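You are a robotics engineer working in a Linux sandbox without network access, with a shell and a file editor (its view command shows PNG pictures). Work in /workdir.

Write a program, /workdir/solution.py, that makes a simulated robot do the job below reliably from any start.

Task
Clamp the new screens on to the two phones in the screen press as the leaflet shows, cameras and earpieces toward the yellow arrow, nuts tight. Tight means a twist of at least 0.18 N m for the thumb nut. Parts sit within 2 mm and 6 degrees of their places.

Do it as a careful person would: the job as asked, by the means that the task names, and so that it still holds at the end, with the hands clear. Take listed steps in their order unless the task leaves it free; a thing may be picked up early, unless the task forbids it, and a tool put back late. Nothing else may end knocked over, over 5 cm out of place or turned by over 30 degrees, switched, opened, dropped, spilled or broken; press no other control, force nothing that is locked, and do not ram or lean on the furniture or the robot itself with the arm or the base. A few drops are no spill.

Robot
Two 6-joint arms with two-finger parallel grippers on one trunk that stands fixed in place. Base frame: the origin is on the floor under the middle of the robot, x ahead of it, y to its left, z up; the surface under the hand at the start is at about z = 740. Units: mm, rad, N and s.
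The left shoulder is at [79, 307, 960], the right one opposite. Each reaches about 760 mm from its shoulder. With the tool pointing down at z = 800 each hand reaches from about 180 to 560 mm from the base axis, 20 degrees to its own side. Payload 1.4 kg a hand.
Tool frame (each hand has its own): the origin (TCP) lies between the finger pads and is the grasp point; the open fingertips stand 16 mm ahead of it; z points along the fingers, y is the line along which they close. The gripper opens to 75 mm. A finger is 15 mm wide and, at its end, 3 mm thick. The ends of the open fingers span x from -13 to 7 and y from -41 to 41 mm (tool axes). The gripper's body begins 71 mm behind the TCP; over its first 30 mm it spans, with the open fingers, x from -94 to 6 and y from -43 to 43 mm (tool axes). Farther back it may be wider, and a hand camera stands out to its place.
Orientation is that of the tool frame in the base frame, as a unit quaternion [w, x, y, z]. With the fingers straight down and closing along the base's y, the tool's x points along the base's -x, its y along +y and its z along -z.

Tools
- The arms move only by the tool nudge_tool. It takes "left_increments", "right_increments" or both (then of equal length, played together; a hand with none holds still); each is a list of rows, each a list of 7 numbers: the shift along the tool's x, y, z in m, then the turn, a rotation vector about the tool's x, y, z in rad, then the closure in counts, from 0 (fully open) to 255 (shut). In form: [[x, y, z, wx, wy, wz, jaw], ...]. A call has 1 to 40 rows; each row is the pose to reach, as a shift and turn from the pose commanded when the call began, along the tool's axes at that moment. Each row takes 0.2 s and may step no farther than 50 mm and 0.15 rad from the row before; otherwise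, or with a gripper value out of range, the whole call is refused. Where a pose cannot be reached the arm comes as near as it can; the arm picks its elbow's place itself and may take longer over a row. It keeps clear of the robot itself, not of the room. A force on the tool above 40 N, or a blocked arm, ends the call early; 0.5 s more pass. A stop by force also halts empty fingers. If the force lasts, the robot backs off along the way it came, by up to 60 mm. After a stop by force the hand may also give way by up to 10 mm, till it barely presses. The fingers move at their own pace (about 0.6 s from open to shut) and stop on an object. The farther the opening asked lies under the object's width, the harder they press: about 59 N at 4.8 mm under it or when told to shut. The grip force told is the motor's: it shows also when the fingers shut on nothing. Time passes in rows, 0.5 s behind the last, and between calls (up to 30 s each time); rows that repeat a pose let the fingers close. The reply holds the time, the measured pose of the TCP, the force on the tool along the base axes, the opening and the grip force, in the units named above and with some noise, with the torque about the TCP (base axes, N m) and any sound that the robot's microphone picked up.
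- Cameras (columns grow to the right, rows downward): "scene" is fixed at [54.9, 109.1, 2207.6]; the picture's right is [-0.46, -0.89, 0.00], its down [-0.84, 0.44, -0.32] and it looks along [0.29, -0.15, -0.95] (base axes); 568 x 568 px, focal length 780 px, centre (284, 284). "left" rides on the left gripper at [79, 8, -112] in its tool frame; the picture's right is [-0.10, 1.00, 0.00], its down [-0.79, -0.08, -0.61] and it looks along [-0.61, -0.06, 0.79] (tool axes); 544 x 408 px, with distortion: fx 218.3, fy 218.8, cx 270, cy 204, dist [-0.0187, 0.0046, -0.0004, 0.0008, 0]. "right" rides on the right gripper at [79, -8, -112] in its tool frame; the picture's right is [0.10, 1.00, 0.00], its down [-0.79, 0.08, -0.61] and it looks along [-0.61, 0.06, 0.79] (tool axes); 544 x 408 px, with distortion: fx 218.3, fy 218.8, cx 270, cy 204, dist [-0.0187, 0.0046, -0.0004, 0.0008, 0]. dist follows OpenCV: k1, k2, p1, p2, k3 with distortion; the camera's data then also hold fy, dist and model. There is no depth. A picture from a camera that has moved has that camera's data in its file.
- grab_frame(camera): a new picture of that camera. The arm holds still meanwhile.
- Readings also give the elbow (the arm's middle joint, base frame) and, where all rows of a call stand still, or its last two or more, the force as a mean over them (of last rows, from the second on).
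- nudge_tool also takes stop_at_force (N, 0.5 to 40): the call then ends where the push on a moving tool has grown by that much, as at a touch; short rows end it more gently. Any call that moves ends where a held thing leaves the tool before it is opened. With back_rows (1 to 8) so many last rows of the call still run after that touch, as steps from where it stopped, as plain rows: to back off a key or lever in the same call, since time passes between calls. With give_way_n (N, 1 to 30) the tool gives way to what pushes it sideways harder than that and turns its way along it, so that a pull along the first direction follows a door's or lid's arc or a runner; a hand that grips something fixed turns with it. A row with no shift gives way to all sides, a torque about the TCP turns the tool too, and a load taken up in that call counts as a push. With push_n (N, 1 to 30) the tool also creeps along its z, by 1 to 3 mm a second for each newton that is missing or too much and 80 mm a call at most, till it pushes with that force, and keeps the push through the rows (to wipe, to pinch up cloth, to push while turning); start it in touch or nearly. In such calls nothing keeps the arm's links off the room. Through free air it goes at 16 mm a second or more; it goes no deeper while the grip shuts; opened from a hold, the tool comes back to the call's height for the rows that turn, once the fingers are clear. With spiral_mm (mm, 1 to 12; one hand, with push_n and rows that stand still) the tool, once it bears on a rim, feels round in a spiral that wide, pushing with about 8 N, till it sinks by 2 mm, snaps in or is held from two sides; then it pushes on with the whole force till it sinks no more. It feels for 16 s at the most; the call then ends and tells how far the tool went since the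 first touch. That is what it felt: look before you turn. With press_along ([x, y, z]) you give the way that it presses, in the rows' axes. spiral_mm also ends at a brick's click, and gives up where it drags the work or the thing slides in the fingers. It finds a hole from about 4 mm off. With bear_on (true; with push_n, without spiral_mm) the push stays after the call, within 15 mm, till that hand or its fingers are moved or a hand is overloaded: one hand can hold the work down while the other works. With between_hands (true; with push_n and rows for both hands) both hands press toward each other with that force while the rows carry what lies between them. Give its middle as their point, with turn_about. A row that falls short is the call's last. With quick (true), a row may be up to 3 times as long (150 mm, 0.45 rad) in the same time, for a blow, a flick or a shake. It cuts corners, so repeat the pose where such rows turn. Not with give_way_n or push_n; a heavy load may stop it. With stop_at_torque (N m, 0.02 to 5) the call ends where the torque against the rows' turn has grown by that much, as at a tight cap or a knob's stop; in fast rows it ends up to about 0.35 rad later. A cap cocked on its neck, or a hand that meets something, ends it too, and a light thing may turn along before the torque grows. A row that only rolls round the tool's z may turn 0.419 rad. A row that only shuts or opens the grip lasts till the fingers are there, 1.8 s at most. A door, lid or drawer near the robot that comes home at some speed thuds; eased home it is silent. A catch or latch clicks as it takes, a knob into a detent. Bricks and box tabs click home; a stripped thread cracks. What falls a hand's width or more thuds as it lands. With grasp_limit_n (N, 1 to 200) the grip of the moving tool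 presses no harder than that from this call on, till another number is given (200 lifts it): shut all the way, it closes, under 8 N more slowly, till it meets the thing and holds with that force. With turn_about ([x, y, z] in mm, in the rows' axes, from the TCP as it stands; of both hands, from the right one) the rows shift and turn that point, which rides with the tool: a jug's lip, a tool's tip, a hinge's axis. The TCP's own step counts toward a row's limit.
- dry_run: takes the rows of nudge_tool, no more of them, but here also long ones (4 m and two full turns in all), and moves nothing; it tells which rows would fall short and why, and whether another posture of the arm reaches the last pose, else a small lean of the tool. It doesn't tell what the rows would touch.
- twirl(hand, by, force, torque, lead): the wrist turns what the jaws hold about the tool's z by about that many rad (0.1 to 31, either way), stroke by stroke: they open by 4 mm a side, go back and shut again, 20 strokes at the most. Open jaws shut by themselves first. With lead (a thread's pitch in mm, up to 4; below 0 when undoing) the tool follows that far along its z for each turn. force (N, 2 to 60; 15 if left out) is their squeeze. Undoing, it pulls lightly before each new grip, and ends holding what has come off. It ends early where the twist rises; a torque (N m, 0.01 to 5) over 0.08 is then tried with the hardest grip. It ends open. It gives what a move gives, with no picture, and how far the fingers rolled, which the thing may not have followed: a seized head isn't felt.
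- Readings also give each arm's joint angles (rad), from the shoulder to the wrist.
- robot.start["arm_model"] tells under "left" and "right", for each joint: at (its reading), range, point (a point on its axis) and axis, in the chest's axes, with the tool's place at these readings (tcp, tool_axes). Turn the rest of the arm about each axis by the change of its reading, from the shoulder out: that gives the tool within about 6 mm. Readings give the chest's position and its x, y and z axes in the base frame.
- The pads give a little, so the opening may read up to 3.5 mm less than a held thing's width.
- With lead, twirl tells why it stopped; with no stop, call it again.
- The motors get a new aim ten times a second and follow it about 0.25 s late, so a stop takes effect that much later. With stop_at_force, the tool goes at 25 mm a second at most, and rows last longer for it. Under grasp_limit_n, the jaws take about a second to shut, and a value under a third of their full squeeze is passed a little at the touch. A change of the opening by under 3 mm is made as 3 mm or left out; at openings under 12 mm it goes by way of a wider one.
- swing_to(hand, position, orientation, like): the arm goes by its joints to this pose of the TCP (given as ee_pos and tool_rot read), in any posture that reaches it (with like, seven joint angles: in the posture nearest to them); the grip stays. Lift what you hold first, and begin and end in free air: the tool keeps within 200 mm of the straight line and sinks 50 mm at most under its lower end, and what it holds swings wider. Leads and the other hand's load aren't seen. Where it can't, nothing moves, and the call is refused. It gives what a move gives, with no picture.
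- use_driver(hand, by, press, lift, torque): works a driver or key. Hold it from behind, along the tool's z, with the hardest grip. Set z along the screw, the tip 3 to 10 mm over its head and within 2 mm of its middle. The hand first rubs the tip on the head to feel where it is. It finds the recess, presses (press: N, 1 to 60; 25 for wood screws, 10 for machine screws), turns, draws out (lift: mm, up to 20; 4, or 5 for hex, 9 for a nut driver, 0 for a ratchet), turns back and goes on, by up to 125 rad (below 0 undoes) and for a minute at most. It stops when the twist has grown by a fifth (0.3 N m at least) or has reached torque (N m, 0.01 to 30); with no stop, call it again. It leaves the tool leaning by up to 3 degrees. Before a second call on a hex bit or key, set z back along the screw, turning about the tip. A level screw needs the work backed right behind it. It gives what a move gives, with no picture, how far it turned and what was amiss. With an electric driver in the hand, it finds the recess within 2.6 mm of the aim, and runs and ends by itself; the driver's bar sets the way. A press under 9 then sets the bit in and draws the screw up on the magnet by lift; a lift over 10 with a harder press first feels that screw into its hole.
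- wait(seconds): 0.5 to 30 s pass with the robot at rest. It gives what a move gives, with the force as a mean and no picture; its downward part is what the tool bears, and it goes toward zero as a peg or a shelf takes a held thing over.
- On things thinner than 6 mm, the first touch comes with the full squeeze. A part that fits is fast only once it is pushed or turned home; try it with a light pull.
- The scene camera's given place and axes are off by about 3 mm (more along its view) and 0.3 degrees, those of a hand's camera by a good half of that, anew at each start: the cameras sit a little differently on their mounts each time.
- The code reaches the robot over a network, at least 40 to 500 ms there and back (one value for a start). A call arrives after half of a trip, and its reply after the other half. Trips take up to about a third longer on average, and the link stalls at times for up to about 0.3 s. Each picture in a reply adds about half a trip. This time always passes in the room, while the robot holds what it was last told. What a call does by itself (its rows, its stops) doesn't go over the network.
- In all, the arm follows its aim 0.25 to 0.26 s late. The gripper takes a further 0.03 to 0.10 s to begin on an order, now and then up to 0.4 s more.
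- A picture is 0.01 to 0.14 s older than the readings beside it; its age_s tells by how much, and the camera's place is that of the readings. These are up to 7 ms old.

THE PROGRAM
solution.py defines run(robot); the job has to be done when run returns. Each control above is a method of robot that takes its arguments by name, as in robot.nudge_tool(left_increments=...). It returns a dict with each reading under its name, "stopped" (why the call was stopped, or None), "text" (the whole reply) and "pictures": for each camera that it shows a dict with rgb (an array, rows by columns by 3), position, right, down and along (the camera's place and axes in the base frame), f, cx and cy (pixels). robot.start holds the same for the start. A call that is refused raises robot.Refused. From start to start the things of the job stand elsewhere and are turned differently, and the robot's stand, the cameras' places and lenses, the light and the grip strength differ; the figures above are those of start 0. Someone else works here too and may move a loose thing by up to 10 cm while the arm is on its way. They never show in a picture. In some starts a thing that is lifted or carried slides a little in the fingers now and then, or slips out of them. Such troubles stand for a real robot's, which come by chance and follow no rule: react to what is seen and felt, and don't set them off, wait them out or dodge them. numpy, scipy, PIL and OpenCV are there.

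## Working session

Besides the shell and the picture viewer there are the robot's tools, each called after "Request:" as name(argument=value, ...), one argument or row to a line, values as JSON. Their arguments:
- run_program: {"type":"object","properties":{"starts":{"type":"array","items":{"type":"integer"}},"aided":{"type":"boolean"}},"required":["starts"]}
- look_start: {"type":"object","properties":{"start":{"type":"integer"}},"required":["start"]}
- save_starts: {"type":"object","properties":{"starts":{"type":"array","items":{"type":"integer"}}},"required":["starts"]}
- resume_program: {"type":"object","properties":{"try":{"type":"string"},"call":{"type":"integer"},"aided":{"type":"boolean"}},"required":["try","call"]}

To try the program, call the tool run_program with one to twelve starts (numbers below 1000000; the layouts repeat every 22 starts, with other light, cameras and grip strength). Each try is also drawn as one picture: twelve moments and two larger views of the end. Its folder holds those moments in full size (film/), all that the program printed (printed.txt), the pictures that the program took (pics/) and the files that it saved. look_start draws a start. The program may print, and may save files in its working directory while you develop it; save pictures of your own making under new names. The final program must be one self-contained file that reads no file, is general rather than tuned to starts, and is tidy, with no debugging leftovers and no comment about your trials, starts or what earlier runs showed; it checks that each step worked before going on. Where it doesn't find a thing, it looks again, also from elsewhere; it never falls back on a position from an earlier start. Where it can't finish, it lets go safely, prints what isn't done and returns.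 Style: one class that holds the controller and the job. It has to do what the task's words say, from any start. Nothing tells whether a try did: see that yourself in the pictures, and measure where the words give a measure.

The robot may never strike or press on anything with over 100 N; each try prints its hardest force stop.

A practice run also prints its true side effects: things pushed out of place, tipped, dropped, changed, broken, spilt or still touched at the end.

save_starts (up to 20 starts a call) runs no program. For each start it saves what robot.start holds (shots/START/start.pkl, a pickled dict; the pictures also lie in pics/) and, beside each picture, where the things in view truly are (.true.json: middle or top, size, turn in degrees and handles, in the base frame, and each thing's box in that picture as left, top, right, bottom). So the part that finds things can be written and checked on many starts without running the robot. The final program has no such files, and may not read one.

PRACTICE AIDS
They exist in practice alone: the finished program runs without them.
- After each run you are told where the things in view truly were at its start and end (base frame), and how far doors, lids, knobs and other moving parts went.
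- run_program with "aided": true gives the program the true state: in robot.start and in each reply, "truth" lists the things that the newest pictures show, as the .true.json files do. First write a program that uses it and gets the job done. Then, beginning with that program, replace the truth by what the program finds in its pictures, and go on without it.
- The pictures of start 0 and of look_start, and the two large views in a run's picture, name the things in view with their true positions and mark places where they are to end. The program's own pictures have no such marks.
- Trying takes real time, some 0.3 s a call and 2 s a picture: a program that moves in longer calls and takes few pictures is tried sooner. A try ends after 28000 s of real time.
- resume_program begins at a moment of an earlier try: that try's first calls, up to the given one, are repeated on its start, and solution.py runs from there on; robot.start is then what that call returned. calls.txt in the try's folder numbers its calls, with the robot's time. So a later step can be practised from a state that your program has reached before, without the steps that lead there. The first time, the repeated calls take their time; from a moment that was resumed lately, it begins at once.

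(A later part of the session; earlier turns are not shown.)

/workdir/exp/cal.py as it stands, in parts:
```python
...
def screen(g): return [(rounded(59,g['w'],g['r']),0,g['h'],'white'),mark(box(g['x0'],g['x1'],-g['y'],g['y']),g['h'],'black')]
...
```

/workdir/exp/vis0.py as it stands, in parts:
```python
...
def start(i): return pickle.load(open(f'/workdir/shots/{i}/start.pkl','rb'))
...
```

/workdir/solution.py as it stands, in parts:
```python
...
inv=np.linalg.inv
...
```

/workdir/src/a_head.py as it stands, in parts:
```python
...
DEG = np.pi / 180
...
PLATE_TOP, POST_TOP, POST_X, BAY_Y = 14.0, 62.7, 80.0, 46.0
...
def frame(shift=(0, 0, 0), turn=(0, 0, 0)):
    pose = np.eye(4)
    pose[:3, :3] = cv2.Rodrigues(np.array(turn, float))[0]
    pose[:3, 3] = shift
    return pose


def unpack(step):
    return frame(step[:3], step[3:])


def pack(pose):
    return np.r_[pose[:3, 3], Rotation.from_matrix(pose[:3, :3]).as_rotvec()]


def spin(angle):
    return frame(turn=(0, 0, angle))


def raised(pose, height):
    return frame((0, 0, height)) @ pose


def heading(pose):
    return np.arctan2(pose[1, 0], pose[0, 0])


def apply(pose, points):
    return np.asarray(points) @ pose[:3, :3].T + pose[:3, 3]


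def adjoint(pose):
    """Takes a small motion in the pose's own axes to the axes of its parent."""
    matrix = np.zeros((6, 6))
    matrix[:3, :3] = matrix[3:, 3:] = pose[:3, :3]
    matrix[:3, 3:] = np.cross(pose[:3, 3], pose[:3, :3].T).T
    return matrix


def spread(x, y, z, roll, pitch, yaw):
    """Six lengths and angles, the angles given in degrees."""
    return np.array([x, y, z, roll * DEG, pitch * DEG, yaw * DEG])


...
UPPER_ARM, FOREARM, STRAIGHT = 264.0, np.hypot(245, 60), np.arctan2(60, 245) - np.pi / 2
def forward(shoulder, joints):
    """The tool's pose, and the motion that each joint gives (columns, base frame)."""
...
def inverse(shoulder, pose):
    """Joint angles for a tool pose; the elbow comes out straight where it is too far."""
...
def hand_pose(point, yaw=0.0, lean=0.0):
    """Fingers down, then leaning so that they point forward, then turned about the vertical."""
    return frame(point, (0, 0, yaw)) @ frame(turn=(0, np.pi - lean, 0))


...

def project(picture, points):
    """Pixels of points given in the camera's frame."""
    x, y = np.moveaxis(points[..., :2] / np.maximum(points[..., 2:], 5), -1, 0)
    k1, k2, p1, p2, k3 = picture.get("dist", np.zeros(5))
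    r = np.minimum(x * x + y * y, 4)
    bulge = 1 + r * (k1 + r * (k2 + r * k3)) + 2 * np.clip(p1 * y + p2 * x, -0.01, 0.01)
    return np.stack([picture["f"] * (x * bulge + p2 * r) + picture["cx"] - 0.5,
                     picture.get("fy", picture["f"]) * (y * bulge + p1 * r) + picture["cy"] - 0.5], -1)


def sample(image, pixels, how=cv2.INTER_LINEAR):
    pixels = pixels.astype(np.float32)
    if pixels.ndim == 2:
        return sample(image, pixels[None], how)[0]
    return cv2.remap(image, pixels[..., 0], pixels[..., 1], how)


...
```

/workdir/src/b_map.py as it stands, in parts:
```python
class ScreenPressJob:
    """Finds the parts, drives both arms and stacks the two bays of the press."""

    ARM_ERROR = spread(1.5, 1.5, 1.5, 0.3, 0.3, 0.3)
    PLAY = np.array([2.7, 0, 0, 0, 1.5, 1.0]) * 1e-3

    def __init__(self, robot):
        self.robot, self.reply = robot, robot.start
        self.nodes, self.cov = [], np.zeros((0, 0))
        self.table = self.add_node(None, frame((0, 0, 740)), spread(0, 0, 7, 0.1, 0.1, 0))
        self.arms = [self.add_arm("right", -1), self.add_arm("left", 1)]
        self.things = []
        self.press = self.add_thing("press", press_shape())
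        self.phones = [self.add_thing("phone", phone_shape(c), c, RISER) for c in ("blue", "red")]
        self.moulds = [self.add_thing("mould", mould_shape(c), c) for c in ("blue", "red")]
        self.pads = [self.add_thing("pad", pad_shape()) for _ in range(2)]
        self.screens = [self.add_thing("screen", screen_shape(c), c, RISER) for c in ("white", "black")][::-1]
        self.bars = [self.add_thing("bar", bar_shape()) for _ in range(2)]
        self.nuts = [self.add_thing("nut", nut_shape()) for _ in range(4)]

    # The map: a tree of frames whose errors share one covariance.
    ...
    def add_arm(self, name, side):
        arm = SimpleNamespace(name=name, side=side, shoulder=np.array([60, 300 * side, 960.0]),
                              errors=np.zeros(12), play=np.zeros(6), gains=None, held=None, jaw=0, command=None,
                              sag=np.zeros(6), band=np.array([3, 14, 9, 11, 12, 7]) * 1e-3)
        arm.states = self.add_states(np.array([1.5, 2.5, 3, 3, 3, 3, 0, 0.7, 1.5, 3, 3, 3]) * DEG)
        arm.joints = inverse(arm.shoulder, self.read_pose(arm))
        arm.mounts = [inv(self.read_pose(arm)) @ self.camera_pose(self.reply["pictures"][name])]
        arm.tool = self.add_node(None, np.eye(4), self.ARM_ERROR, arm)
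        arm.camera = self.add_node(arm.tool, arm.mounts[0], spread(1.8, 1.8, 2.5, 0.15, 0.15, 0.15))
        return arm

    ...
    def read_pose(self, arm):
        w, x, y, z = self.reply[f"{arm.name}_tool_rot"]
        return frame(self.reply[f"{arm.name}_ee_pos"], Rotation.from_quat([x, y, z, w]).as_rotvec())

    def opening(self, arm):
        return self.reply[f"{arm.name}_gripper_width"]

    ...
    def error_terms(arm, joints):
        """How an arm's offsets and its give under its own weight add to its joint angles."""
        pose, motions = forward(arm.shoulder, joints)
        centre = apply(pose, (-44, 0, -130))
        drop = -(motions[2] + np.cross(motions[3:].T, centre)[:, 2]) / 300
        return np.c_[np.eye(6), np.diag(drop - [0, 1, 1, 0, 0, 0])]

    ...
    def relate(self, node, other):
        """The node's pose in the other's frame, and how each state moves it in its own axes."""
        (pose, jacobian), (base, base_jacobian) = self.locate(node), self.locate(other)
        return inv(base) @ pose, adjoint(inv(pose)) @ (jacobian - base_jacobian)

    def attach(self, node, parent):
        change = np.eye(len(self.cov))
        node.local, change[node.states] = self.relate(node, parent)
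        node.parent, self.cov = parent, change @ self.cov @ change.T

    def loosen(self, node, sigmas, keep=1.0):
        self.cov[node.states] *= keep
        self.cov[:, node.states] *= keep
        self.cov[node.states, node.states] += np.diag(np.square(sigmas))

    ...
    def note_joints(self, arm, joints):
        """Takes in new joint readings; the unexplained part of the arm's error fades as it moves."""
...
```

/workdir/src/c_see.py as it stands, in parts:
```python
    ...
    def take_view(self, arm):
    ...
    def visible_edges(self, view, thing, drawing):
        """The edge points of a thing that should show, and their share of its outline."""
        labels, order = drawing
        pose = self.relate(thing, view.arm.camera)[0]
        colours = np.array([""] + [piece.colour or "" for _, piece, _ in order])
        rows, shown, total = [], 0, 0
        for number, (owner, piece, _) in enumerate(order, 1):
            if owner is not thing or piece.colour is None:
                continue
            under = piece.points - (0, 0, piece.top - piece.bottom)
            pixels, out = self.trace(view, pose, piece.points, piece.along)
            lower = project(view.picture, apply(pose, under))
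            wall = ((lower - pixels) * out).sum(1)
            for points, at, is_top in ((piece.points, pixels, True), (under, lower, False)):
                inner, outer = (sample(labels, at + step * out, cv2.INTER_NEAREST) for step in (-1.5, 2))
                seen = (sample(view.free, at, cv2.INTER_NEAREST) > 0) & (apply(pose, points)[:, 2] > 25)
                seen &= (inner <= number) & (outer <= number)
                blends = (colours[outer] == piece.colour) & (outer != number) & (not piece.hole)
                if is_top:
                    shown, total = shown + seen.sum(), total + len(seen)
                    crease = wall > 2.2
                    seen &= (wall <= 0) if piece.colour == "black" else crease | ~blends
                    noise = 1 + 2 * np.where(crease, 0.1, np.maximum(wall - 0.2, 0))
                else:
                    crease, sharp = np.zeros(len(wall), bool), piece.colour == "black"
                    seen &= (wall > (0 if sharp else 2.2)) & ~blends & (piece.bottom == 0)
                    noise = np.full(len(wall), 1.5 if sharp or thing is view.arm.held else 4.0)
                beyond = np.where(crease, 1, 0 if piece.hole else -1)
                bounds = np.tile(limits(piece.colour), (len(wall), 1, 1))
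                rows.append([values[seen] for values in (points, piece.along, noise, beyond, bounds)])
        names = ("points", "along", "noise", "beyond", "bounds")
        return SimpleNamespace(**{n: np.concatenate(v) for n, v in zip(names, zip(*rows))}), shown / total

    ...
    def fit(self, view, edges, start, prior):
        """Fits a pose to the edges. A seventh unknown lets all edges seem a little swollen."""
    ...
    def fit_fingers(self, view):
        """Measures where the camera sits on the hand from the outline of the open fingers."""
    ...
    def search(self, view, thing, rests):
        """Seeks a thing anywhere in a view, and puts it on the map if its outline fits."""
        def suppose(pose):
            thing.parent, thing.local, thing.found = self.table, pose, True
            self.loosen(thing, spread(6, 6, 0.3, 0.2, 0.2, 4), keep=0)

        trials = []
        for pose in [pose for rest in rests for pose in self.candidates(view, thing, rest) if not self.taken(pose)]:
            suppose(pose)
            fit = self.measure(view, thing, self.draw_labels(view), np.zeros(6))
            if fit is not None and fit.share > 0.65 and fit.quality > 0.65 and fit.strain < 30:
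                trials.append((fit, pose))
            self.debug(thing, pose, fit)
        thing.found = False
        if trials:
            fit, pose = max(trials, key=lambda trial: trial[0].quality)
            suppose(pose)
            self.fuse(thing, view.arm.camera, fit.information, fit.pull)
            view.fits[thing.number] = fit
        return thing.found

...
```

```bash
cd /workdir && python3 -m exp.t1 3 d | head -42; python3 -c "
import cv2,numpy as np
cv2.imwrite('/workdir/v/a.png',np.vstack([cv2.imread(f'/workdir/v/o3_{k}.png')[:560] for k in (1,4)]))"
```

```text
      press [ 466. -204.] 0.94 0.89 5
      blue phone [475. 108.] 0.77 0.61 2
      blue mould [553. -60.] 0.47 0.86 0
      blue mould [514. -42.] 0.66 0.25 0
      blue mould [487. -30.] 0.85 0.20 1
      red mould [ 466. -357.] 0.64 0.86 0
      red mould [ 436. -354.] 0.76 0.36 5
      red mould [ 406. -351.] 0.84 0.19 1
      pad [349. -18.] 1.00 0.94 1
      pad [394. -12.] 1.00 0.48 3
      pad [304. -24.] 0.63 0.61 3
      white screen [ 409. -471.] 0.81 0.79 0
      white screen [ 409. -471.] 0.89 1.00 0
      bar [ 319. -174.] 1.00 0.98 1
      bar [ 322. -150.] 1.00 0.98 13
      bar [ 316. -198.] 0.97 1.00 13
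      nut [ 589. -294.] 1.00 1.00 0
      nut [ 547. -474.] 1.00 1.00 0
      nut [ 610. -222.] 1.00 0.99 1
      nut [ 601. -348.] 0.77 0.95 1
      nut [ 547. -474.] 1.00 1.00 0
      nut [ 607. -222.] 1.00 0.99 1
      nut [ 601. -348.] 0.77 0.95 1
      nut [ 607. -222.] 1.00 0.99 1
      nut [ 598. -348.] 0.77 0.95 1
      nut [ 598. -348.] 0.77 0.95 1
3 1 0.03 2.2s fing 0.82 pre:0.89/5 pad:0.94/1 whiscr:1.00/0 bar:1.00/13 nut:1.00/0 nut:1.00/0 nut:0.99/1 nut:0.95/1
      red phone [ 256. -441.] 0.82 0.71 7
      red mould [ 466. -348.] 0.48 0.62 5
      red mould [ 496. -351.] 0.43 0.26 8
      red mould [ 577. -357.] 0.32 0.14 2
      pad [ 253. -330.] 1.00 1.00 0
      pad [ 208. -315.] 1.00 0.43 7
      pad [ 298. -345.] 0.94 0.52 5
      black screen [ 148. -288.] 0.77 0.32 1
      black screen [ 136. -438.] 0.54 0.71 0
      black screen [ 145. -333.] 0.65 0.19 2
      bar [ 259. -168.] 1.00 1.00 0
      bar [ 265. -144.] 1.00 0.54 3
      bar [ 253. -198.] 1.00 0.55 6
3 0 0.07 1.3s fing 0.78 pre:0.92/2 bar:1.00/2 pad:1.00/0 whiscr:0.98/1 nut:0.95/0 redpho:0.71/7 pad:1.00/0 bar:1.00/0
      blue mould [547. -63.] 0.80 0.79 1
```

View /workdir/v/a.png

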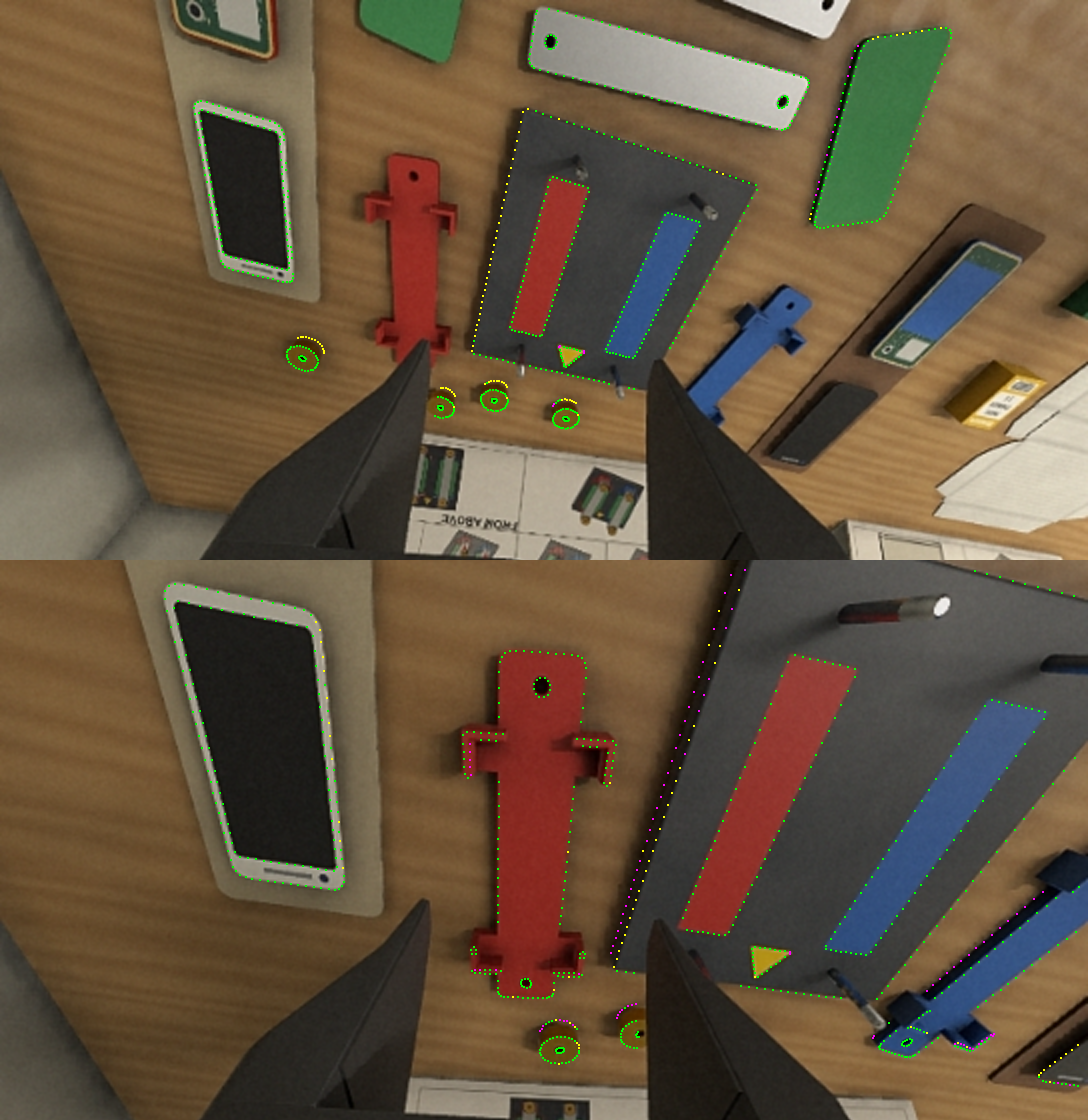

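```bash
cd /workdir && python3 - <<'EOF'
import re
s=open('src/c_see.py').read()
s=s.replace('''        rows, shown, total = [], 0, 0
''','''        foreign = np.array([False] + [owner is not thing for owner, _, _ in order])
        rows, shown = [], []
''')
s=s.replace('''                seen = (sample(view.free, at, cv2.INTER_NEAREST) > 0) & (apply(pose, points)[:, 2] > 25)
                seen &= (inner <= number) & (outer <= number)
''','''                free = (sample(view.free, at, cv2.INTER_NEAREST) > 0) & (apply(pose, points)[:, 2] > 25)
                seen = free & (inner <= number) & (outer <= number)
''')
s=s.replace('''                    shown, total = shown + seen.sum(), total + len(seen)
''','''                    shown += list(free & ~(foreign[inner] & (inner > number)))
''')
s=s.replace("shown / total","np.mean(shown)").replace("fit.share > 0.65 and fit.quality > 0.65","fit.share > 0.72 and fit.quality > 0.62")
open('src/c_see.py','w').write(s)
EOF
python3 -m exp.t1 1,6,7,10,17 | grep -E "^(press|\[)|^[0-9]+ (1|9) "; python3 -c "
import pickle
s=pickle.load(open('/workdir/shots/0/start.pkl','rb'))
for h in ('left','right'): print(h, str(s['arm_model'][h])[:1100])"; ls runs/007_start1/pics | head -8; cat runs/007_start1/calls.txt | head -5
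```

```text
1 1 0.03 2.2s fing 0.92 pre:0.87/5 redmou:0.80/1 pad:0.99/0 blascr:0.96/4 nut:0.95/1 nut:0.94/1
1 9 0.09 1.0s fing 0.84 pre:0.83/2 blascr:0.84/1 pad:1.00/0 bar:0.92/0 nut:0.97/1 blupho:0.85/8 blumou:0.83/0
press[-3.2, 0.4, -3.6]1 blue phone[-6.4, 1.5, -3.6]0 red phone[-2.0, -2.6, -2.5]1 blue mould[-4.7, 1.5, -3.5]-179 red mould[-2.2, -0.2, -2.7]-180 pad[-5.4, 0.0, -3.4]1 pad[-2.9, -1.4, -2.7]1 white screen[-0.7, -0.8, -2.8]1 black screen[-5.7, 2.8, -3.4]-180 bar[-6.3, -4.4, -2.7]0 bar[-4.6, -1.1, -2.8]0 nut[-1.0, 1.2, -3.1]-0 nut[-3.3, 2.3, -3.3]-65 nut[-0.9, 2.7, -3.3]117 nut[-3.8, 3.2, -3.7]107
[array([ 1.4 ,  1.03, -0.64,  1.09, -2.14, -1.83,  0.  , -0.33, -0.49,  1.85,  0.03, -0.  ]), array([ 0.55,  1.58, -1.41,  2.99,  0.98, -0.39,  0.  ,  0.23, -0.37,  1.53,  0.33,  0.  ])] [array([ 2.11, -0.33, -1.88]), array([-0.06,  1.09, -1.85])]
6 1 0.02 2.2s fing 0.98 pre:0.90/8 blupho:0.65/2 blumou:0.82/3 redmou:0.90/0 pad:1.00/2 whiscr:0.99/2 bar:0.93/2 nut:0.98/0 nut:0.94/1 nut:0.92/0
6 9 0.10 0.0s fing 0.96 pre:0.93/3 blupho:0.73/4 blumou:0.82/0 pad:1.00/0 blascr:0.67/3
press[-7.3, -5.9, 0.1]-1 blue phone[-4.9, -3.8, -0.2]-0 red phone[-9.5, -5.5, 0.9]-1 blue mould[-5.5, -5.7, 0.2]179 red mould[-8.7, -6.6, 1.0]179 pad[-7.0, -3.7, -0.0]-180 pad[-8.7, -4.0, 0.8]179 white screen[-9.3, -6.3, 0.9]-1 black screen[-5.2, -5.5, 0.1]180 bar[-7.7, -4.8, 0.6]-1 bar[-7.4, -4.3, 0.7]-0 nut[-7.8, -7.6, 0.8]73 nut[-7.0, -6.3, 0.6]-0 nut[-9.7, -7.6, 1.2]-124 nut[-6.1, -6.5, 0.5]16
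[array([-1.7 ,  0.42, -0.6 ,  2.58,  1.9 , -0.11,  0.  , -0.02, -0.19,  2.01,  0.22,  0.  ]), array([ 0.63,  1.59, -2.07,  3.49, -1.42,  0.72,  0.  , -0.18, -1.16,  0.19,  1.02,  0.  ])] [array([ 1.39, -0.47, -0.58]), array([-0.54,  0.53,  1.05])]
7 1 0.02 2.2s fing 0.94 pre:0.93/5 redmou:0.81/1 pad:0.93/1 whiscr:0.97/2 nut:0.88/2 nut:0.88/1 nut:0.86/1 nut:0.82/2
7 9 0.08 1.0s fing 0.84 pre:0.96/4 pad:0.98/0 bar:0.93/0 nut:0.94/0 redmou:0.84/0 blupho:0.83/6 blumou:0.86/2 blascr:0.88/1
press[-2.6, 4.4, -1.0]1 blue phone[-11.7, 3.3, -0.2]2 red phone MISSING blue mould[-12.7, 9.2, -0.6]1 red mould[1.5, 4.3, 0.1]-178 pad[-6.7, 4.4, -0.6]-178 pad[0.4, -0.3, 0.5]-179 white screen[5.4, 3.9, 0.1]2 black screen[-10.1, 7.2, -0.4]-179 bar[-4.7, 0.2, 0.2]2 bar[-5.3, -1.3, 0.4]2 nut[-2.3, 9.5, -0.7]3 nut[3.9, 7.3, -0.6]107 nut[0.2, 7.9, -0.7]56 nut[-5.7, 8.2, -0.8]-92
[array([ 1.33, -1.5 ,  1.21, -2.24, -0.72, -1.44,  0.  ,  1.05, -0.38,  0.52, -0.03, -0.  ]), array([ 1.37,  2.08, -2.09,  5.67,  0.3 , -0.21,  0.  , -0.03,  0.29,  4.9 ,  0.2 ,  0.  ])] [array([ 2.29, -1.29, -0.6 ]), array([-0.34,  1.01,  1.62])]
10 1 0.02 2.2s fing 0.98 pre:0.91/7 redpho:0.72/2 blumou:0.73/3 redmou:0.83/1 pad:0.92/2 whiscr:0.97/2 bar:1.00/10 nut:0.92/1 nut:0.90/1
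10 9 0.09 0.4s fing 0.89 pre:0.89/4 blascr:0.70/0 blumou:0.79/0 pad:1.00/0 bar:0.99/5 blupho:0.70/5 nut:0.95/1
press[-10.2, 0.2, 7.0]1 blue phone[-17.4, 0.5, 8.3]1 red phone[-1.8, 0.1, 9.3]1 blue mould[-15.0, 4.8, 8.7]-178 red mould[-2.6, 2.4, 9.1]-179 pad[-16.5, -1.9, 9.4]-179 pad[-4.3, 0.3, 9.6]1 white screen[1.0, 1.9, 8.8]1 black screen[-17.8, 4.6, 8.8]-179 bar[-12.7, -2.0, 9.7]1 bar[-12.8, -3.9, 10.2]1 nut[-12.1, 6.1, 7.0]9 nut[-4.7, 4.2, 7.4]23 nut[-17.1, 7.5, 7.3]-176 nut[-18.3, 9.1, 7.2]74
[array([ 0.14, -4.09,  1.84, -1.18, -0.22,  3.1 ,  0.  ,  2.07, -2.19,  1.47,  0.01,  0.  ]), array([ 0.05, -1.57,  0.22,  4.26, -0.24, -1.87,  0.  ,  0.87,  0.11,  3.34, -3.46,  0.  ])] [array([3.4 , 0.12, 0.67]), array([ 1.38, -0.75,  0.34])]
17 1 0.02 2.0s fing 0.83 pre:0.92/2 redpho:0.73/2 blumou:0.79/1 redmou:0.80/2 pad:1.00/5 pad:0.92/1 bar:1.00/1 bar:1.00/15 nut:0.98/2 nut:0.96/1
17 9 0.07 0.4s fing 0.79 pre:0.87/1 blumou:0.77/1 pad:0.97/0 bar:0.99/1 bar:0.99/0 blupho:0.67/4 blascr:0.86/1
press[-5.9, -0.8, -0.9]0 blue phone[-7.0, -0.5, -1.1]1 red phone[-5.4, -1.8, 0.3]1 blue mould[-6.2, -0.6, -0.5]180 red mould[-5.4, -0.9, 0.2]-180 pad[-6.3, -1.6, 0.2]1 pad[-7.0, -1.2, -0.4]180 white screen[-4.7, -1.6, -0.3]1 black screen[-6.6, -0.2, -0.0]0 bar[-6.0, -1.5, 0.2]-0 bar[-6.1, -1.4, 0.2]0 nut[-4.9, -1.3, -0.2]-177 nut[-4.4, -0.5, -0.4]166 nut[-4.9, -0.3, -0.7]-23 nut[-5.7, -0.5, -0.6]113
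[array([-0.42, -0.47,  0.2 ,  1.  ,  0.37,  1.5 ,  0.  ,  0.55, -0.46,  1.5 , -0.06,  0.  ]), array([-0.31,  0.15, -0.37,  1.74,  1.24, -1.87,  0.  ,  0.36, -0.23,  1.57, -0.02, -0.  ])] [array([ 2.14,  0.07, -2.3 ]), array([-1.34, -0.01,  2.61])]
left {'at': [-0.37525, 0.11345, 0.0, 1.79891, 1.23587, 1.5865, -0.37036], 'range': [[-2.58309, 3.01942], [-1.53589, 2.05949], [0.0, 0.0], [0.03491, 3.05433], [-1.53589, 1.53589], [0.03491, 3.10669], [-2.05949, 2.05949]], 'point': [[60.0, 300.0, -40.9], [78.6, 307.3, 0.0], [78.6, 307.3, 0.0], [106.4, 318.3, 262.3], [339.9, 410.2, 236.7], [376.2, 424.6, 162.5], [339.0, 410.5, 127.4]], 'axis': [[0.0, 0.0, -1.0], [-0.3665, 0.9304, 0.0], [0.0, 0.0, 0.0], [-0.3665, 0.9304, 0.0], [-0.3665, 0.9304, 0.0], [0.9304, 0.3665, -0.0068], [0.0121, -0.0121, 0.9999]], 'slides': [False, False, False, False, False, False, False], 'tcp': [293.4, 411.9, -3.0], 'tool_axes': [[-0.9999, -0.005, 0.012], [-0.0048, 0.9999, 0.0122], [-0.0121, 0.0121, -0.9999]]}
right {'at': [0.1768, 0.09372, 0.0, 1.58389, 1.45299, 1.55771, 0.17506], 'range': [[-2.58309, 3.01942], [-1.53589, 2.05949], [0.0, 0.0], [0.03491, 3.05433], [-1.53589, 1.53589], [0.03491, 3.10669], [-2.05949, 2.05949]], 'point': [[60.0, -300.0, -40.9], [79.7, -296.5, 0.0], [79.7, -296.5, 0.0], [104.0, -292.1, 262.8], [350.1, -248.1, 296.4], [389.8, -241.1, 222.8], [351.2, -247.5, 187.1]], 'axis': [[0.0, 0.0, 1.0], [-0.1759, 0.9844, 0.0], [0.0, 0.0, 0.0], [-0.1759, 0.9844, 0.0], [-0.1759, 0.9844, 0.0], [-0.9843, -0.1759, -0.0111], [0.0086, 0.0149, -0.9999]], 'slides': [False, False, False, False, False, False, False], 'tcp': [308.3, -245.6, 55.7], 'tool_axes': [[-1.0, -0.0018, -0.0086], [-0.0019, 0.9999, 0.0149], [0.0086, 0.0149, -0.9999]]}
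000_left.json
000_left.png
000_right.json
000_right.png
000_scene.json
000_scene.png
004_right.json
004_right.png
1 1.6 s swing_to
2 2.6 s swing_to
3 4.0 s nudge_tool
4 4.1 s grab_frame
5 6.2 s nudge_tool
```

```bash
cd /workdir && python3 - <<'EOF'
s=open('src/a_head.py').read()
s=s.replace('''

def project(picture, points):''','''

def lattice(low, high, pitch):
    axes = [np.linspace(a, b, int(np.ceil((b - a) / pitch)) + 1) for a, b in zip(low, high)]
    return np.array(list(itertools.product(*axes)))


# Points that fill a finger, and the rest of the hand with its camera.
FINGER_POINTS = np.vstack([lattice((-7.3 - 0.68 * (16 - z), 0, z), (7, np.interp(-z, (-16, 11, 48), (2.8, 7.6, 23)), z), 6)
                           for z in (16, 12, 8, 3, -3, -11, -20, -30, -40, -50, -60)])
BODY_POINTS = np.vstack([lattice((-94, -45, -101), (25, 45, -71), 12), lattice((25, -15, -125), (65, 15, -100), 12),
                         lattice((63, -24, -128), (95, 24, -96), 12), lattice((-84, -40, -200), (-4, 40, -101), 25)])
PLATFORM = np.array([(-80, -440, 790), (175, 440, 870)])


def box_distance(points, low, high):
    beyond = np.maximum(low - points, points - high)
    return (norm(np.maximum(beyond, 0), axis=1) + np.minimum(beyond.max(1), 0)).min()


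def blend(start, end, share):
    step = pack(inv(start) @ end)
    return start @ unpack(share * step)


def project(picture, points):''')
open('src/a_head.py','w').write(s)
EOF
cat > src/d_move.py <<'EOF'
    # Moving. A step that goes wrong raises RuntimeError, and the part is tried again.

    def aim(self, arm, pose):
        """The joint readings at which the tool truly has this pose."""
        joints = true = inverse(arm.shoulder, pose @ inv(arm.tool.local))
        for _ in range(2):
            joints = true - self.error_terms(arm, joints) @ arm.errors
        return joints

    def leeway(self, arm, pose):
        """How far the joints stay from their limits at this pose; below zero it is out of reach."""
        true = inverse(arm.shoulder, pose)
        if true[2] - STRAIGHT < 0.3:
            return -1.0
        joints = true - self.error_terms(arm, true) @ arm.errors
        return min(true[2] - STRAIGHT - 0.3, (joints - self.JOINT_LOW).min(), (self.JOINT_HIGH - joints).min())

    def anchor(self, arm):
        """Makes the commanded pose known, since all other moves are relative to it."""
        pose = forward(arm.shoulder, np.clip(arm.joints + arm.sag, self.JOINT_LOW, self.JOINT_HIGH))[0]
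        x, y, z, w = Rotation.from_matrix(pose[:3, :3]).as_quat()
        self.reply = self.robot.swing_to(hand=arm.name, position=pose[:3, 3].tolist(), orientation=[w, x, y, z])
        arm.command, arm.anchored = pose, True
        self.note_joints(arm, inverse(arm.shoulder, self.read_pose(arm)))

    def send(self, arm, poses, **options):
        """Commands the tool through these poses, one a row."""
        for first in range(0, len(poses), 40):
            batch = poses[first:first + 40]
            steps = [pack(inv(arm.command) @ pose) / (1000, 1000, 1000, 1, 1, 1) for pose in batch]
            rows = [[*step.tolist(), arm.jaw] for step in steps]
            self.reply = self.robot.nudge_tool(**{f"{arm.name}_increments": rows}, **options)
            self.note_joints(arm, inverse(arm.shoulder, self.read_pose(arm)))
            arm.command = batch[-1]
            if self.reply["stopped"] or "out of reach" in self.reply["text"]:
                arm.command, arm.anchored = forward(arm.shoulder, arm.joints + arm.sag)[0], False
                raise RuntimeError(self.reply["stopped"] or f"the {arm.name} arm fell short")

    def drive(self, arm, path, free=True):
        """Runs through joint readings, leading each joint by its friction; in free air it learns that lead."""
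        start, path = arm.joints, np.array(path)
        steps = np.diff(np.vstack([start, path]), axis=0)
        ways = np.sign(steps) * (np.abs(steps).sum(0) > 1e-5)
        commands = [inverse(arm.shoulder, arm.command), *(path + arm.sag + ways * arm.band)]
        poses = []
        for before, after in zip(commands, commands[1:]):
            step = pack(inv(forward(arm.shoulder, before)[0]) @ forward(arm.shoulder, after)[0])
            count = int(max(norm(step[:3]) / 47, norm(step[3:]) / 0.14)) + 1
            poses += [forward(arm.shoulder, joints)[0] for joints in np.linspace(before, after, count + 1)[1:]]
        self.send(arm, poses + poses[-1:])
        if free:
            short = np.clip(path[-1] - arm.joints, -0.02, 0.02) * np.abs(ways[-1])
            far = norm(path[-1] - start) > 0.2
            arm.sag = arm.sag + (0.6 if far else 0.3) * short
            arm.band = np.clip(arm.band + (0 if far else 0.2) * short * ways[-1], 0.001, 0.035)
        if arm.held is not None and not self.grips(arm, arm.held):
            raise RuntimeError(f"the {arm.held.name} slipped out")

    def glide(self, arm, pose, pitch=12.0, free=True):
        """Moves the tool along a straight line, by about pitch mm a row."""
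        start = self.pose(arm.tool)
        step = pack(inv(start) @ pose)
        count = int(max(norm(step[:3]) / pitch, norm(step[3:]) / 0.06)) + 2
        shares = np.sin(np.linspace(0, np.pi / 2, count + 1)[1:])
        path = np.array([self.aim(arm, blend(start, pose, share)) for share in shares])
        self.drive(arm, path + self.PLAY * np.sign(path - arm.joints - arm.play), free)

    def lowest(self, arm, pose):
        """The height above the table of the lowest point of the hand and its load."""
        points = [FINGER_POINTS[:4], BODY_POINTS]
        if arm.held is not None:
            points.append(apply(arm.held.local, arm.held.pieces[0].points * (1, 1, 0)))
        return apply(inv(self.pose(self.table)) @ pose, np.vstack(points))[:, 2].min()

    def rise(self, arm, height):
        """Goes straight up till all of the hand is this high above the table."""
        pose = self.pose(arm.tool)
        missing = height - self.lowest(arm, pose)
        if missing > 3:
            self.glide(arm, raised(pose, missing), 15)

    def travel(self, arm, pose):
        """Goes to a pose over everything that stands on the table."""
        self.rise(arm, self.CRUISE)
        if not arm.anchored:
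            self.anchor(arm)
        missing = self.CRUISE - self.lowest(arm, pose)
        ends = [inverse(arm.shoulder, end) for end in (self.pose(arm.tool), raised(pose, max(missing, 0)))]
        count = int(np.abs(ends[1] - ends[0]).max() / 0.07) + 2
        path = []
        for share in (1 - np.cos(np.linspace(0, np.pi, count + 1)[1:])) / 2:
            between = forward(arm.shoulder, ends[0] + share * (ends[1] - ends[0]))[0]
            path.append(self.aim(arm, raised(between, max(self.CRUISE - self.lowest(arm, between), 0))))
        self.drive(arm, np.clip(path, self.JOINT_LOW - 0.03, self.JOINT_HIGH + 0.03))
        if missing > 3:
            self.glide(arm, pose, 15)

    def park(self, arm):
        if not arm.parked:
            self.travel(arm, hand_pose((250, 420 * arm.side, 960), 0.5 * arm.side))
            arm.parked = True

    def use(self, arm):
        """Gets the other arm out of this one's way."""
        for other in self.arms:
            if other is not arm:
                self.park(other)
        arm.parked = False

    def set_jaws(self, arm, opening, **options):
        arm.jaw = int(round(255 * (1 - min(opening, 75) / 75)))
        self.send(arm, [arm.command] * 2, **options)

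    def grips(self, arm, thing):
        return -5 < self.opening(arm) - thing.size[1] < 2

    def look(self, arm, *things):
        view = self.take_view(arm)
        self.track(view, things)
        return view

    def correct(self, arm, error, effects):
        """Cuts a pose error (in tolerances) with as few joints as will do, since each lands a little off."""
        def outcome(chosen):
            part = effects[:, chosen]
            steps = solve(part.T @ part + np.eye(len(chosen)) / 0.06**2, part.T @ error)
            scatter = np.sum((part * self.SCATTER[chosen]) ** 2)
            return np.sum((error - part @ steps) ** 2) + 0.3 * scatter + np.sum((steps / 0.06) ** 2), chosen, steps

        subsets = [list(chosen) for size in range(1, 7) for chosen in itertools.combinations(range(6), size)]
        _, chosen, steps = min(map(outcome, subsets), key=lambda result: result[0])
        joints = arm.joints.copy()
        joints[chosen] += steps + arm.play[chosen] + self.PLAY[chosen] * np.sign(steps)
        self.drive(arm, [joints])

    def offset(self, arm, node, goal):
        """What takes a frame on the hand to its goal, and what each joint does to it, in the goal's axes."""
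        motions = forward(arm.shoulder, inverse(arm.shoulder, self.pose(arm.tool)))[1]
        return -pack(inv(goal) @ self.pose(node)), adjoint(inv(goal)) @ motions

    def servo(self, arm, node, goal, tolerance, observe, gap=0.0, rounds=14):
        """Looks and corrects till a frame on the hand is at goal(). With a gap it stays that much
        above, at a place from where the shoulder alone lowers it on to the goal."""
        for number in range(rounds):
            observe()
            error, effects = self.offset(arm, node, goal())
            if gap:
                slant = np.eye(6)
                slant[[0, 1, 3, 4, 5], 2] = -effects[[0, 1, 3, 4, 5], 1] / effects[2, 1]
                error, effects = slant @ error + (0, 0, gap, 0, 0, 0), slant @ effects
            self.trace_servo(node, error, tolerance)
            if np.abs(error / tolerance).max() < 1 + max(number - 5, 0) / 8:
                return
            if norm(error[:3]) > 10 or norm(error[3:]) > 0.08:
                self.glide(arm, raised(goal(), gap) @ inv(self.pose(node)) @ self.pose(arm.tool))
            else:
                self.correct(arm, error / tolerance, effects / tolerance[:, None])
        raise RuntimeError(f"the {arm.name} hand did not settle")

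    def trace_servo(self, *a):
        pass

EOF
cat > src/e_job.py <<'EOF'
    # Finding the parts.

    def seek(self, view, things, fallen=False):
        for thing in things:
            if not thing.found and (view.fits or thing is self.press):
                self.search(view, thing, {thing.rest, 0.0} if fallen else {thing.rest})
        return all(thing.found for thing in things)

    def survey(self, things, near=None):
        """Looks over the table, from more and more places, till these things are on the map."""
        right, left = self.arms
        stations = [(arm, hand_pose((x, y, z), 0, lean * DEG))
                    for arm, y, z in ((right, -260, 1000), (left, 130, 1000), (right, -430, 970), (right, -100, 970),
                                      (left, 300, 970), (left, 40, 950))
                    for x, lean in ((390, 5), (260, 0), (510, 22))]
        if near is not None:
            stations.sort(key=lambda station: norm(apply(station[1], (0, 0, 250))[:2] - near[:2]))
        for arm, pose in stations:
            if all(thing.found for thing in things) and (near is not None or all(a.surveyed for a in self.arms)):
                break
            if self.leeway(arm, pose) < 0:
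                continue
            self.use(arm)
            self.travel(arm, pose)
            view = self.take_view(arm)
            if arm.jaw == 0:
                self.fit_fingers(view)
            self.track(view)
            self.seek(view, things, fallen=near is not None)
            arm.surveyed = True
        return all(thing.found for thing in things)

    def check_earpiece(self, view, screen):
        """Turns a screen's frame round if its earpiece slot shows at the other end."""
        pose = self.relate(screen, view.arm.camera)[0]
        marks = []
        for end in (1, -1):
            strip = lattice((49.5, -9, 2.7), (55.5, 9, 2.7), 0.5) * (end, 1, 1)
            pixels = project(view.picture, apply(pose, strip))
            if not sample(view.free, pixels, cv2.INTER_NEAREST).all():
                return False
            shade = np.log(sample(view.light, pixels).reshape(13, -1).mean(1) + 0.003)
            shade *= 1 if screen.name == "black screen" else -1
            marks.append(shade[4:9].max() - max(shade[:3].min(), shade[-3:].min()))
        self.debug("earpiece", marks)
        if marks[1] > marks[0] + 0.25:
            change = np.eye(len(self.cov))
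            change[screen.states, screen.states] = adjoint(spin(np.pi))
            screen.local, self.cov = screen.local @ spin(np.pi), change @ self.cov @ change.T
        return abs(marks[0] - marks[1]) > 0.25

    # Planning a grip.

    def jaw_gap(self, thing):
        return min(thing.size[1] + 14, 75)

    def grip_pose(self, thing, yaw, lean, back=0.0):
        """The tool in a part's frame, with the fingers' lowest corner at the height that suits the part."""
        centre = np.clip(lean / (40 * DEG), -1, 1) * 4
        height = self.TIP_HEIGHT[thing.kind] + (7 - abs(centre)) * np.sin(abs(lean))
        return spin(yaw) @ hand_pose((-back, 0, height), 0, lean) @ frame((-centre, 0, -16))

    def clearance(self, tool, thing):
        """The room that the open hand has at this pose, apart from the thing that it handles."""
        finger = FINGER_POINTS + (0, self.jaw_gap(thing) / 2, 0)
        fingers = apply(raised(tool, 6), np.r_[finger, finger * (1, -1, 1)])
        body = apply(tool, BODY_POINTS)
        room = min(box_distance(body, *PLATFORM) - 12, body[:, 2].min() - self.pose(self.table)[2, 3] - 12)
        for other in self.things:
            pose = self.pose(other)
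            if other.found and other is not thing and norm(pose[:2, 3] - tool[:2, 3]) < 290:
                for points, margin in ((apply(inv(pose), fingers), 0), (apply(inv(pose), body), 6)):
                    for piece in other.pieces:
                        if piece.top > piece.bottom:
                            low, high = (*piece.outline.min(0), piece.bottom), (*piece.outline.max(0), piece.top)
                            room = min(room, box_distance(points, low, high) - margin)
        return room

    def overhang(self, tool, pose, thing):
        """How far the hand stands out behind a far part, where the leaflet may be leaning."""
        edge = max(apply(pose, thing.pieces[0].points)[:, 0].max() + 12, self.pose(self.press)[0, 3] + 140)
        body = apply(tool, BODY_POINTS)
        return (body[:, 0] - edge - 0.5 * (body[:, 2] - self.pose(self.table)[2, 3])).max()

    def stance_cost(self, arm, thing, pose, grip):
        """What speaks against having the part at this pose in this grip; infinite if it can't be."""
        tool = pose @ grip
        leeway = self.leeway(arm, tool)
        if leeway < 0 or self.leeway(arm, raised(tool, self.CRUISE)) < 0 or self.overhang(tool, pose, thing) > 0:
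            return np.inf
        room = min(self.clearance(tool, thing), box_distance(apply(raised(tool, 40), BODY_POINTS), *PLATFORM) - 12)
        return np.inf if room < 1 else 60 * max(0.15 - leeway, 0) + 3 * max(5 - room, 0)

    def plan(self, thing, start, goal, arms=None):
        """The best arm and grip that take a part from start to goal in one go, or None."""
        is_round, keyed = thing.kind == "nut", thing.kind in ("phone", "screen")
        yaws = np.arange(0, 360, 15 if is_round else 180) * DEG
        best = None
        for lean, back in sorted(itertools.product(range(-25, self.MOST_LEAN[thing.kind] + 1, 5),
                                                   (0,) if is_round else (0, 10, -10, 20, -20)),
                                 key=lambda option: abs(option[0] - 4) + abs(option[1])):
            base = abs(lean - 4) + abs(back)
            for arm in arms or self.arms:
                if best is not None and base >= best.cost:
                    return best
                grips = [self.grip_pose(thing, yaw, lean * DEG, back) for yaw in yaws]
                costs = np.array([self.stance_cost(arm, thing, start, grip) for grip in grips])[:, None]
                if np.isfinite(costs).any():
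                    costs = base + costs + [self.stance_cost(arm, thing, goal, grip) for grip in grips]
                    costs[~np.eye(len(yaws), dtype=bool) & keyed] = np.inf
                    i, j = np.unravel_index(costs.argmin(), costs.shape)
                    if costs[i, j] < (np.inf if best is None else best.cost):
                        best = SimpleNamespace(cost=costs[i, j], arm=arm, grip=grips[i], lean=lean * DEG,
                                               turn=spin(yaws[j] - yaws[i]))
        return best

    # Handling a part.

    def sight(self, arm, thing):
        """Looks at a thing that is about to be gripped, and seeks it if it has gone."""
        view = self.look(arm, thing)
        if thing.number not in view.fits:
            thing.found = False
            self.seek(view, [thing], fallen=True)
            raise RuntimeError(f"the {thing.name} is not where it was")
        return view

    def pick(self, thing, plan):
        arm = plan.arm
        self.use(arm)
        arm.jaw = 0
        self.travel(arm, raised(self.pose(thing) @ plan.grip, self.CRUISE - self.height(thing)))
        view = self.sight(arm, thing)
        if thing.kind == "screen":
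            before = heading(self.pose(thing))
            if not self.check_earpiece(view, thing) or np.cos(heading(self.pose(thing)) - before) < 0:
                raise RuntimeError("the earpiece is not at the end where it was expected")

        def goal():
            return self.pose(thing) @ plan.grip

        arm.jaw = int(255 * (1 - self.jaw_gap(thing) / 75))
        self.glide(arm, raised(goal(), 28), 15)
        self.servo(arm, arm.tool, lambda: raised(goal(), 28), spread(5, 2.5, 6, 2, 3, 3), lambda: self.sight(arm, thing))
        self.glide(arm, raised(goal(), 3), 8)
        self.servo(arm, arm.tool, goal, spread(2 if thing.kind == "nut" else 4, 1.2, 0.7, 0.8, 2.5, 2),
                   lambda: self.sight(arm, thing))
        self.set_jaws(arm, 0, grasp_limit_n=self.SQUEEZE[thing.kind])
        if not self.grips(arm, thing):
            raise RuntimeError(f"the fingers missed the {thing.name}")
        self.hold(arm, thing)
        self.sight(arm, thing)
        self.glide(arm, raised(self.pose(arm.tool), 25), 8)
        self.sight(arm, thing)

    def hold(self, arm, thing):
        """Hangs a thing on the tool in the map; the fingers have centred it between them."""
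        self.attach(thing, arm.tool)
        arm.held = thing
        if thing.kind != "nut":
            across = thing.local[1, :2]
            thing.local = thing.local @ spin(-np.arctan(across[0] / across[1]))
        thing.local[1, 3] = 0
        self.loosen(thing, spread(0.7, 0.7, 0.2, 0.4, 0.3, 0.5))

    def let_go(self, arm, parent):
        thing, arm.held = arm.held, None
        self.attach(thing, parent)
        self.loosen(thing, spread(0.7, 0.7, 1, 0.7, 0.7, 0.7))
        self.set_jaws(arm, self.jaw_gap(thing))

    def height(self, thing):
        return self.relate(thing, self.table)[0][2, 3]

    def watch(self, arm):
        """Looks at the press and at the part in the hand."""
        view = self.look(arm, self.press, arm.held)
        if arm.held.number not in view.fits:
            raise RuntimeError(f"the {arm.held.name} has shifted in the fingers")
        return view

    def insert(self, arm, thing, seat):
        """Brings the held part over its guides, and down them on to its seat."""
        on_posts = thing.kind in ("mould", "bar")
        mouth = POST_TOP if on_posts else PLATE_TOP + 21

        def at(height):
            return self.pose(self.press) @ raised(seat, height - seat[2, 3])

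        def depth():
            return mouth - self.relate(thing, self.press)[0][2, 3]

        self.travel(arm, at(self.CRUISE) @ inv(thing.local))
        self.watch(arm)
        self.glide(arm, at(mouth + 8) @ inv(thing.local))
        tolerance = spread(0.5, 0.45, 2.2, 1.5, 1, 0.3) if on_posts else spread(0.7, 0.7, 2.2, 1.5, 1.2, 0.6)
        for _ in range(6):
            self.servo(arm, thing, lambda: at(mouth - 0.5), tolerance, lambda: self.watch(arm), gap=4.5)
            error, effects = self.offset(arm, thing, at(mouth - 4))
            self.drive(arm, np.linspace(arm.joints, arm.joints + np.eye(6)[1] * error[2] / effects[2, 1], 4)[1:], False)
            self.watch(arm)
            self.debug("sunk", thing, seat)
            if depth() > 1.5:
                break
            self.glide(arm, at(mouth + 4) @ inv(thing.local))
        else:
            raise RuntimeError(f"the {thing.name} does not go in")
        for extra in (-3, 1, 2.5, 4):
            self.glide(arm, at(seat[2, 3] - extra) @ inv(thing.local), 4, free=False)
            self.watch(arm)
            self.debug("lowered", thing, seat)
            if mouth - depth() < seat[2, 3] + 1:
                break
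        self.let_go(arm, self.press)
        self.look(arm, self.press, thing)
        self.debug("released", thing, seat)
        self.rise(arm, self.CRUISE)
        self.look(arm, self.press, thing)
        self.debug("seated", thing, seat)

EOF
python3 - <<'EOF'
s=open('/workdir/src/b_map.py').read()
s=s.replace('''    PLAY = np.array([2.7, 0, 0, 0, 1.5, 1.0]) * 1e-3
''','''    PLAY = np.array([2.7, 0, 0, 0, 1.5, 1.0]) * 1e-3
    SCATTER = np.array([1.7, 5, 4, 3, 2, 3]) * 1e-3
    JOINT_LOW = np.array([-1.5, -1.4, STRAIGHT + 0.3, -1.46, -1.46, -1.98])
    JOINT_HIGH = np.array([1.5, 1.9, 1.41, 1.46, 1.46, 1.98])
    CRUISE = 85.0
    TIP_HEIGHT = {"mould": 1.5, "phone": -0.5, "screen": -1.0, "pad": 1.3, "bar": 2.0, "nut": 3.5}
    SQUEEZE = {"mould": 40, "phone": 20, "screen": 20, "pad": 15, "bar": 45, "nut": 25}
    MOST_LEAN = {"mould": 35, "phone": 40, "screen": 40, "pad": 40, "bar": 35, "nut": 50}
''')
s=s.replace('''held=None, jaw=0, command=None,
                              sag=''','''held=None, jaw=0,
                              anchored=False, parked=False, surveyed=False,
                              sag=''')
s=s.replace('''        arm.joints = inverse(arm.shoulder, self.read_pose(arm))
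''','''        arm.command = self.read_pose(arm)
        arm.joints = inverse(arm.shoulder, arm.command)
''')
open('/workdir/src/b_map.py','w').write(s)
s=open('/workdir/src/c_see.py').read()
s=s.replace("self.debug(thing, pose, fit)",'self.debug("candidate", thing, pose, fit)')
open('/workdir/src/c_see.py','w').write(s)
EOF
cat > exp/dev.py <<'EOF'

import pickle, time, traceback
np.set_printoptions(precision=1, suppress=True, linewidth=200)
def nice(x): return np.r_[x[:3], x[3:] / DEG]
class Recorder:
    def __init__(s, robot): s._r = robot; s.log = []; s.start = robot.start; s.Refused = robot.Refused
    def __getattr__(s, n):
        def f(**k):
            try: r = getattr(s._r, n)(**k)
            except s.Refused as e:
                s.log.append((n, k, str(e))); raise
            c = {a: b for a, b in r.items() if a not in ('pictures',)}
            c['pictures'] = {a: {**b, 'rgb': cv2.imencode('.png', np.asarray(b['rgb']))[1]} for a, b in r.get('pictures', {}).items()}
            s.log.append((n, k, c)); return r
        return f
class Dev(ScreenPressJob):
    lines = []
    def say(s, *a): s.lines.append(f'[{len(s.robot.log)}] ' + ' '.join(str(x) for x in a))
    def debug(s, what, *a):
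        if what == 'candidate': t, p, f = a; s.say('  cand', t.name, p[:3, 3], f and f'{f.share:.2f} {f.quality:.2f} {f.strain:.0f}')
        elif len(a) == 2 and hasattr(a[0], 'kind'): s.say(what.upper(), a[0].name, nice(pack(inv(a[1]) @ s.relate(a[0], s.press)[0])), 'F', [np.array(s.reply[h + '_wrist_force']) for h in ('right', 'left')])
        else: s.say(what, *a)
    def trace_servo(s, node, e, tol): s.say('   servo', getattr(node, 'name', 'tool'), nice(e), f'{np.abs(e / tol).max():.1f}')
    def track(s, view, first=()):
        super().track(view, first); s.view = view
        s.say('      see', ' '.join(f"{''.join(w[:3] for w in s.nodes[n].name.split())}:{f.quality:.2f}/{f.strain:.0f}{'M' * int(f.moved)}" for n, f in view.fits.items()), '' if view.arm.held is None else nice(pack(inv(view.arm.held.local))))
    def drive(s, arm, path, *a, **k):
        q = arm.joints
        try: super().drive(arm, path, *a, **k)
        finally: s.say('      drive', arm.name[0], len(path), 'want', np.round((path[-1] - q) * 1e3).astype(int), 'miss', np.round((arm.joints - path[-1]) * 1e3).astype(int), 'sag', np.round(arm.sag * 1e3).astype(int), 'band', np.round(arm.band * 1e3).astype(int))
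    def set_jaws(s, arm, o, **k):
        super().set_jaws(arm, o, **k); s.say('   jaws', o, s.opening(arm), s.reply[arm.name + '_grasp_force'])
    def pick(s, t, p):
        s.say('PICK', t.name, p.arm.name, f'lean {p.lean / DEG:.0f} cost {p.cost:.0f}', p.grip[:3, 3], 'at', s.pose(t)[:3, 3]); super().pick(t, p)
def devrun(robot, script):
    rec = Recorder(robot); job = Dev(rec); t0 = time.time()
    try: script(job)
    except Exception: job.say(traceback.format_exc()); print(traceback.format_exc()[-600:])
    open('dev.txt', 'w').write('\n'.join(job.lines) + '\n')
    pickle.dump((robot.start, rec.log), open('log.pkl', 'wb')); print('calls', len(rec.log), 'real', round(time.time() - t0), 'cpu', round(time.process_time()))
EOF
cat > exp/x1.py <<'EOF'
def script(job):
    print(job.survey(job.things))
    z = PLATE_TOP
    for pair in (job.moulds, job.phones, job.screens, job.pads, job.bars):
        for t, y in list(zip(pair, (BAY_Y, -BAY_Y)))[::-1]:
            seat = frame((0, y, z))
            for k in range(2):
                p = job.plan(t, job.pose(t), job.pose(job.press) @ seat)
                try: job.pick(t, p); break
                except RuntimeError as e:
                    if 'earpiece' not in str(e): raise
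            job.insert(p.arm, t, seat @ p.turn)
        z += t.size[2]
def run(robot): devrun(robot, script)
EOF
cat > mk.sh <<'EOF'
#!/bin/bash
cd /workdir; cat src/[a-f]_*.py exp/dev.py exp/$1.py > solution.py; python3 -c "import solution"
EOF
chmod +x mk.sh; ./mk.sh x1
```

```text
(no output)
```

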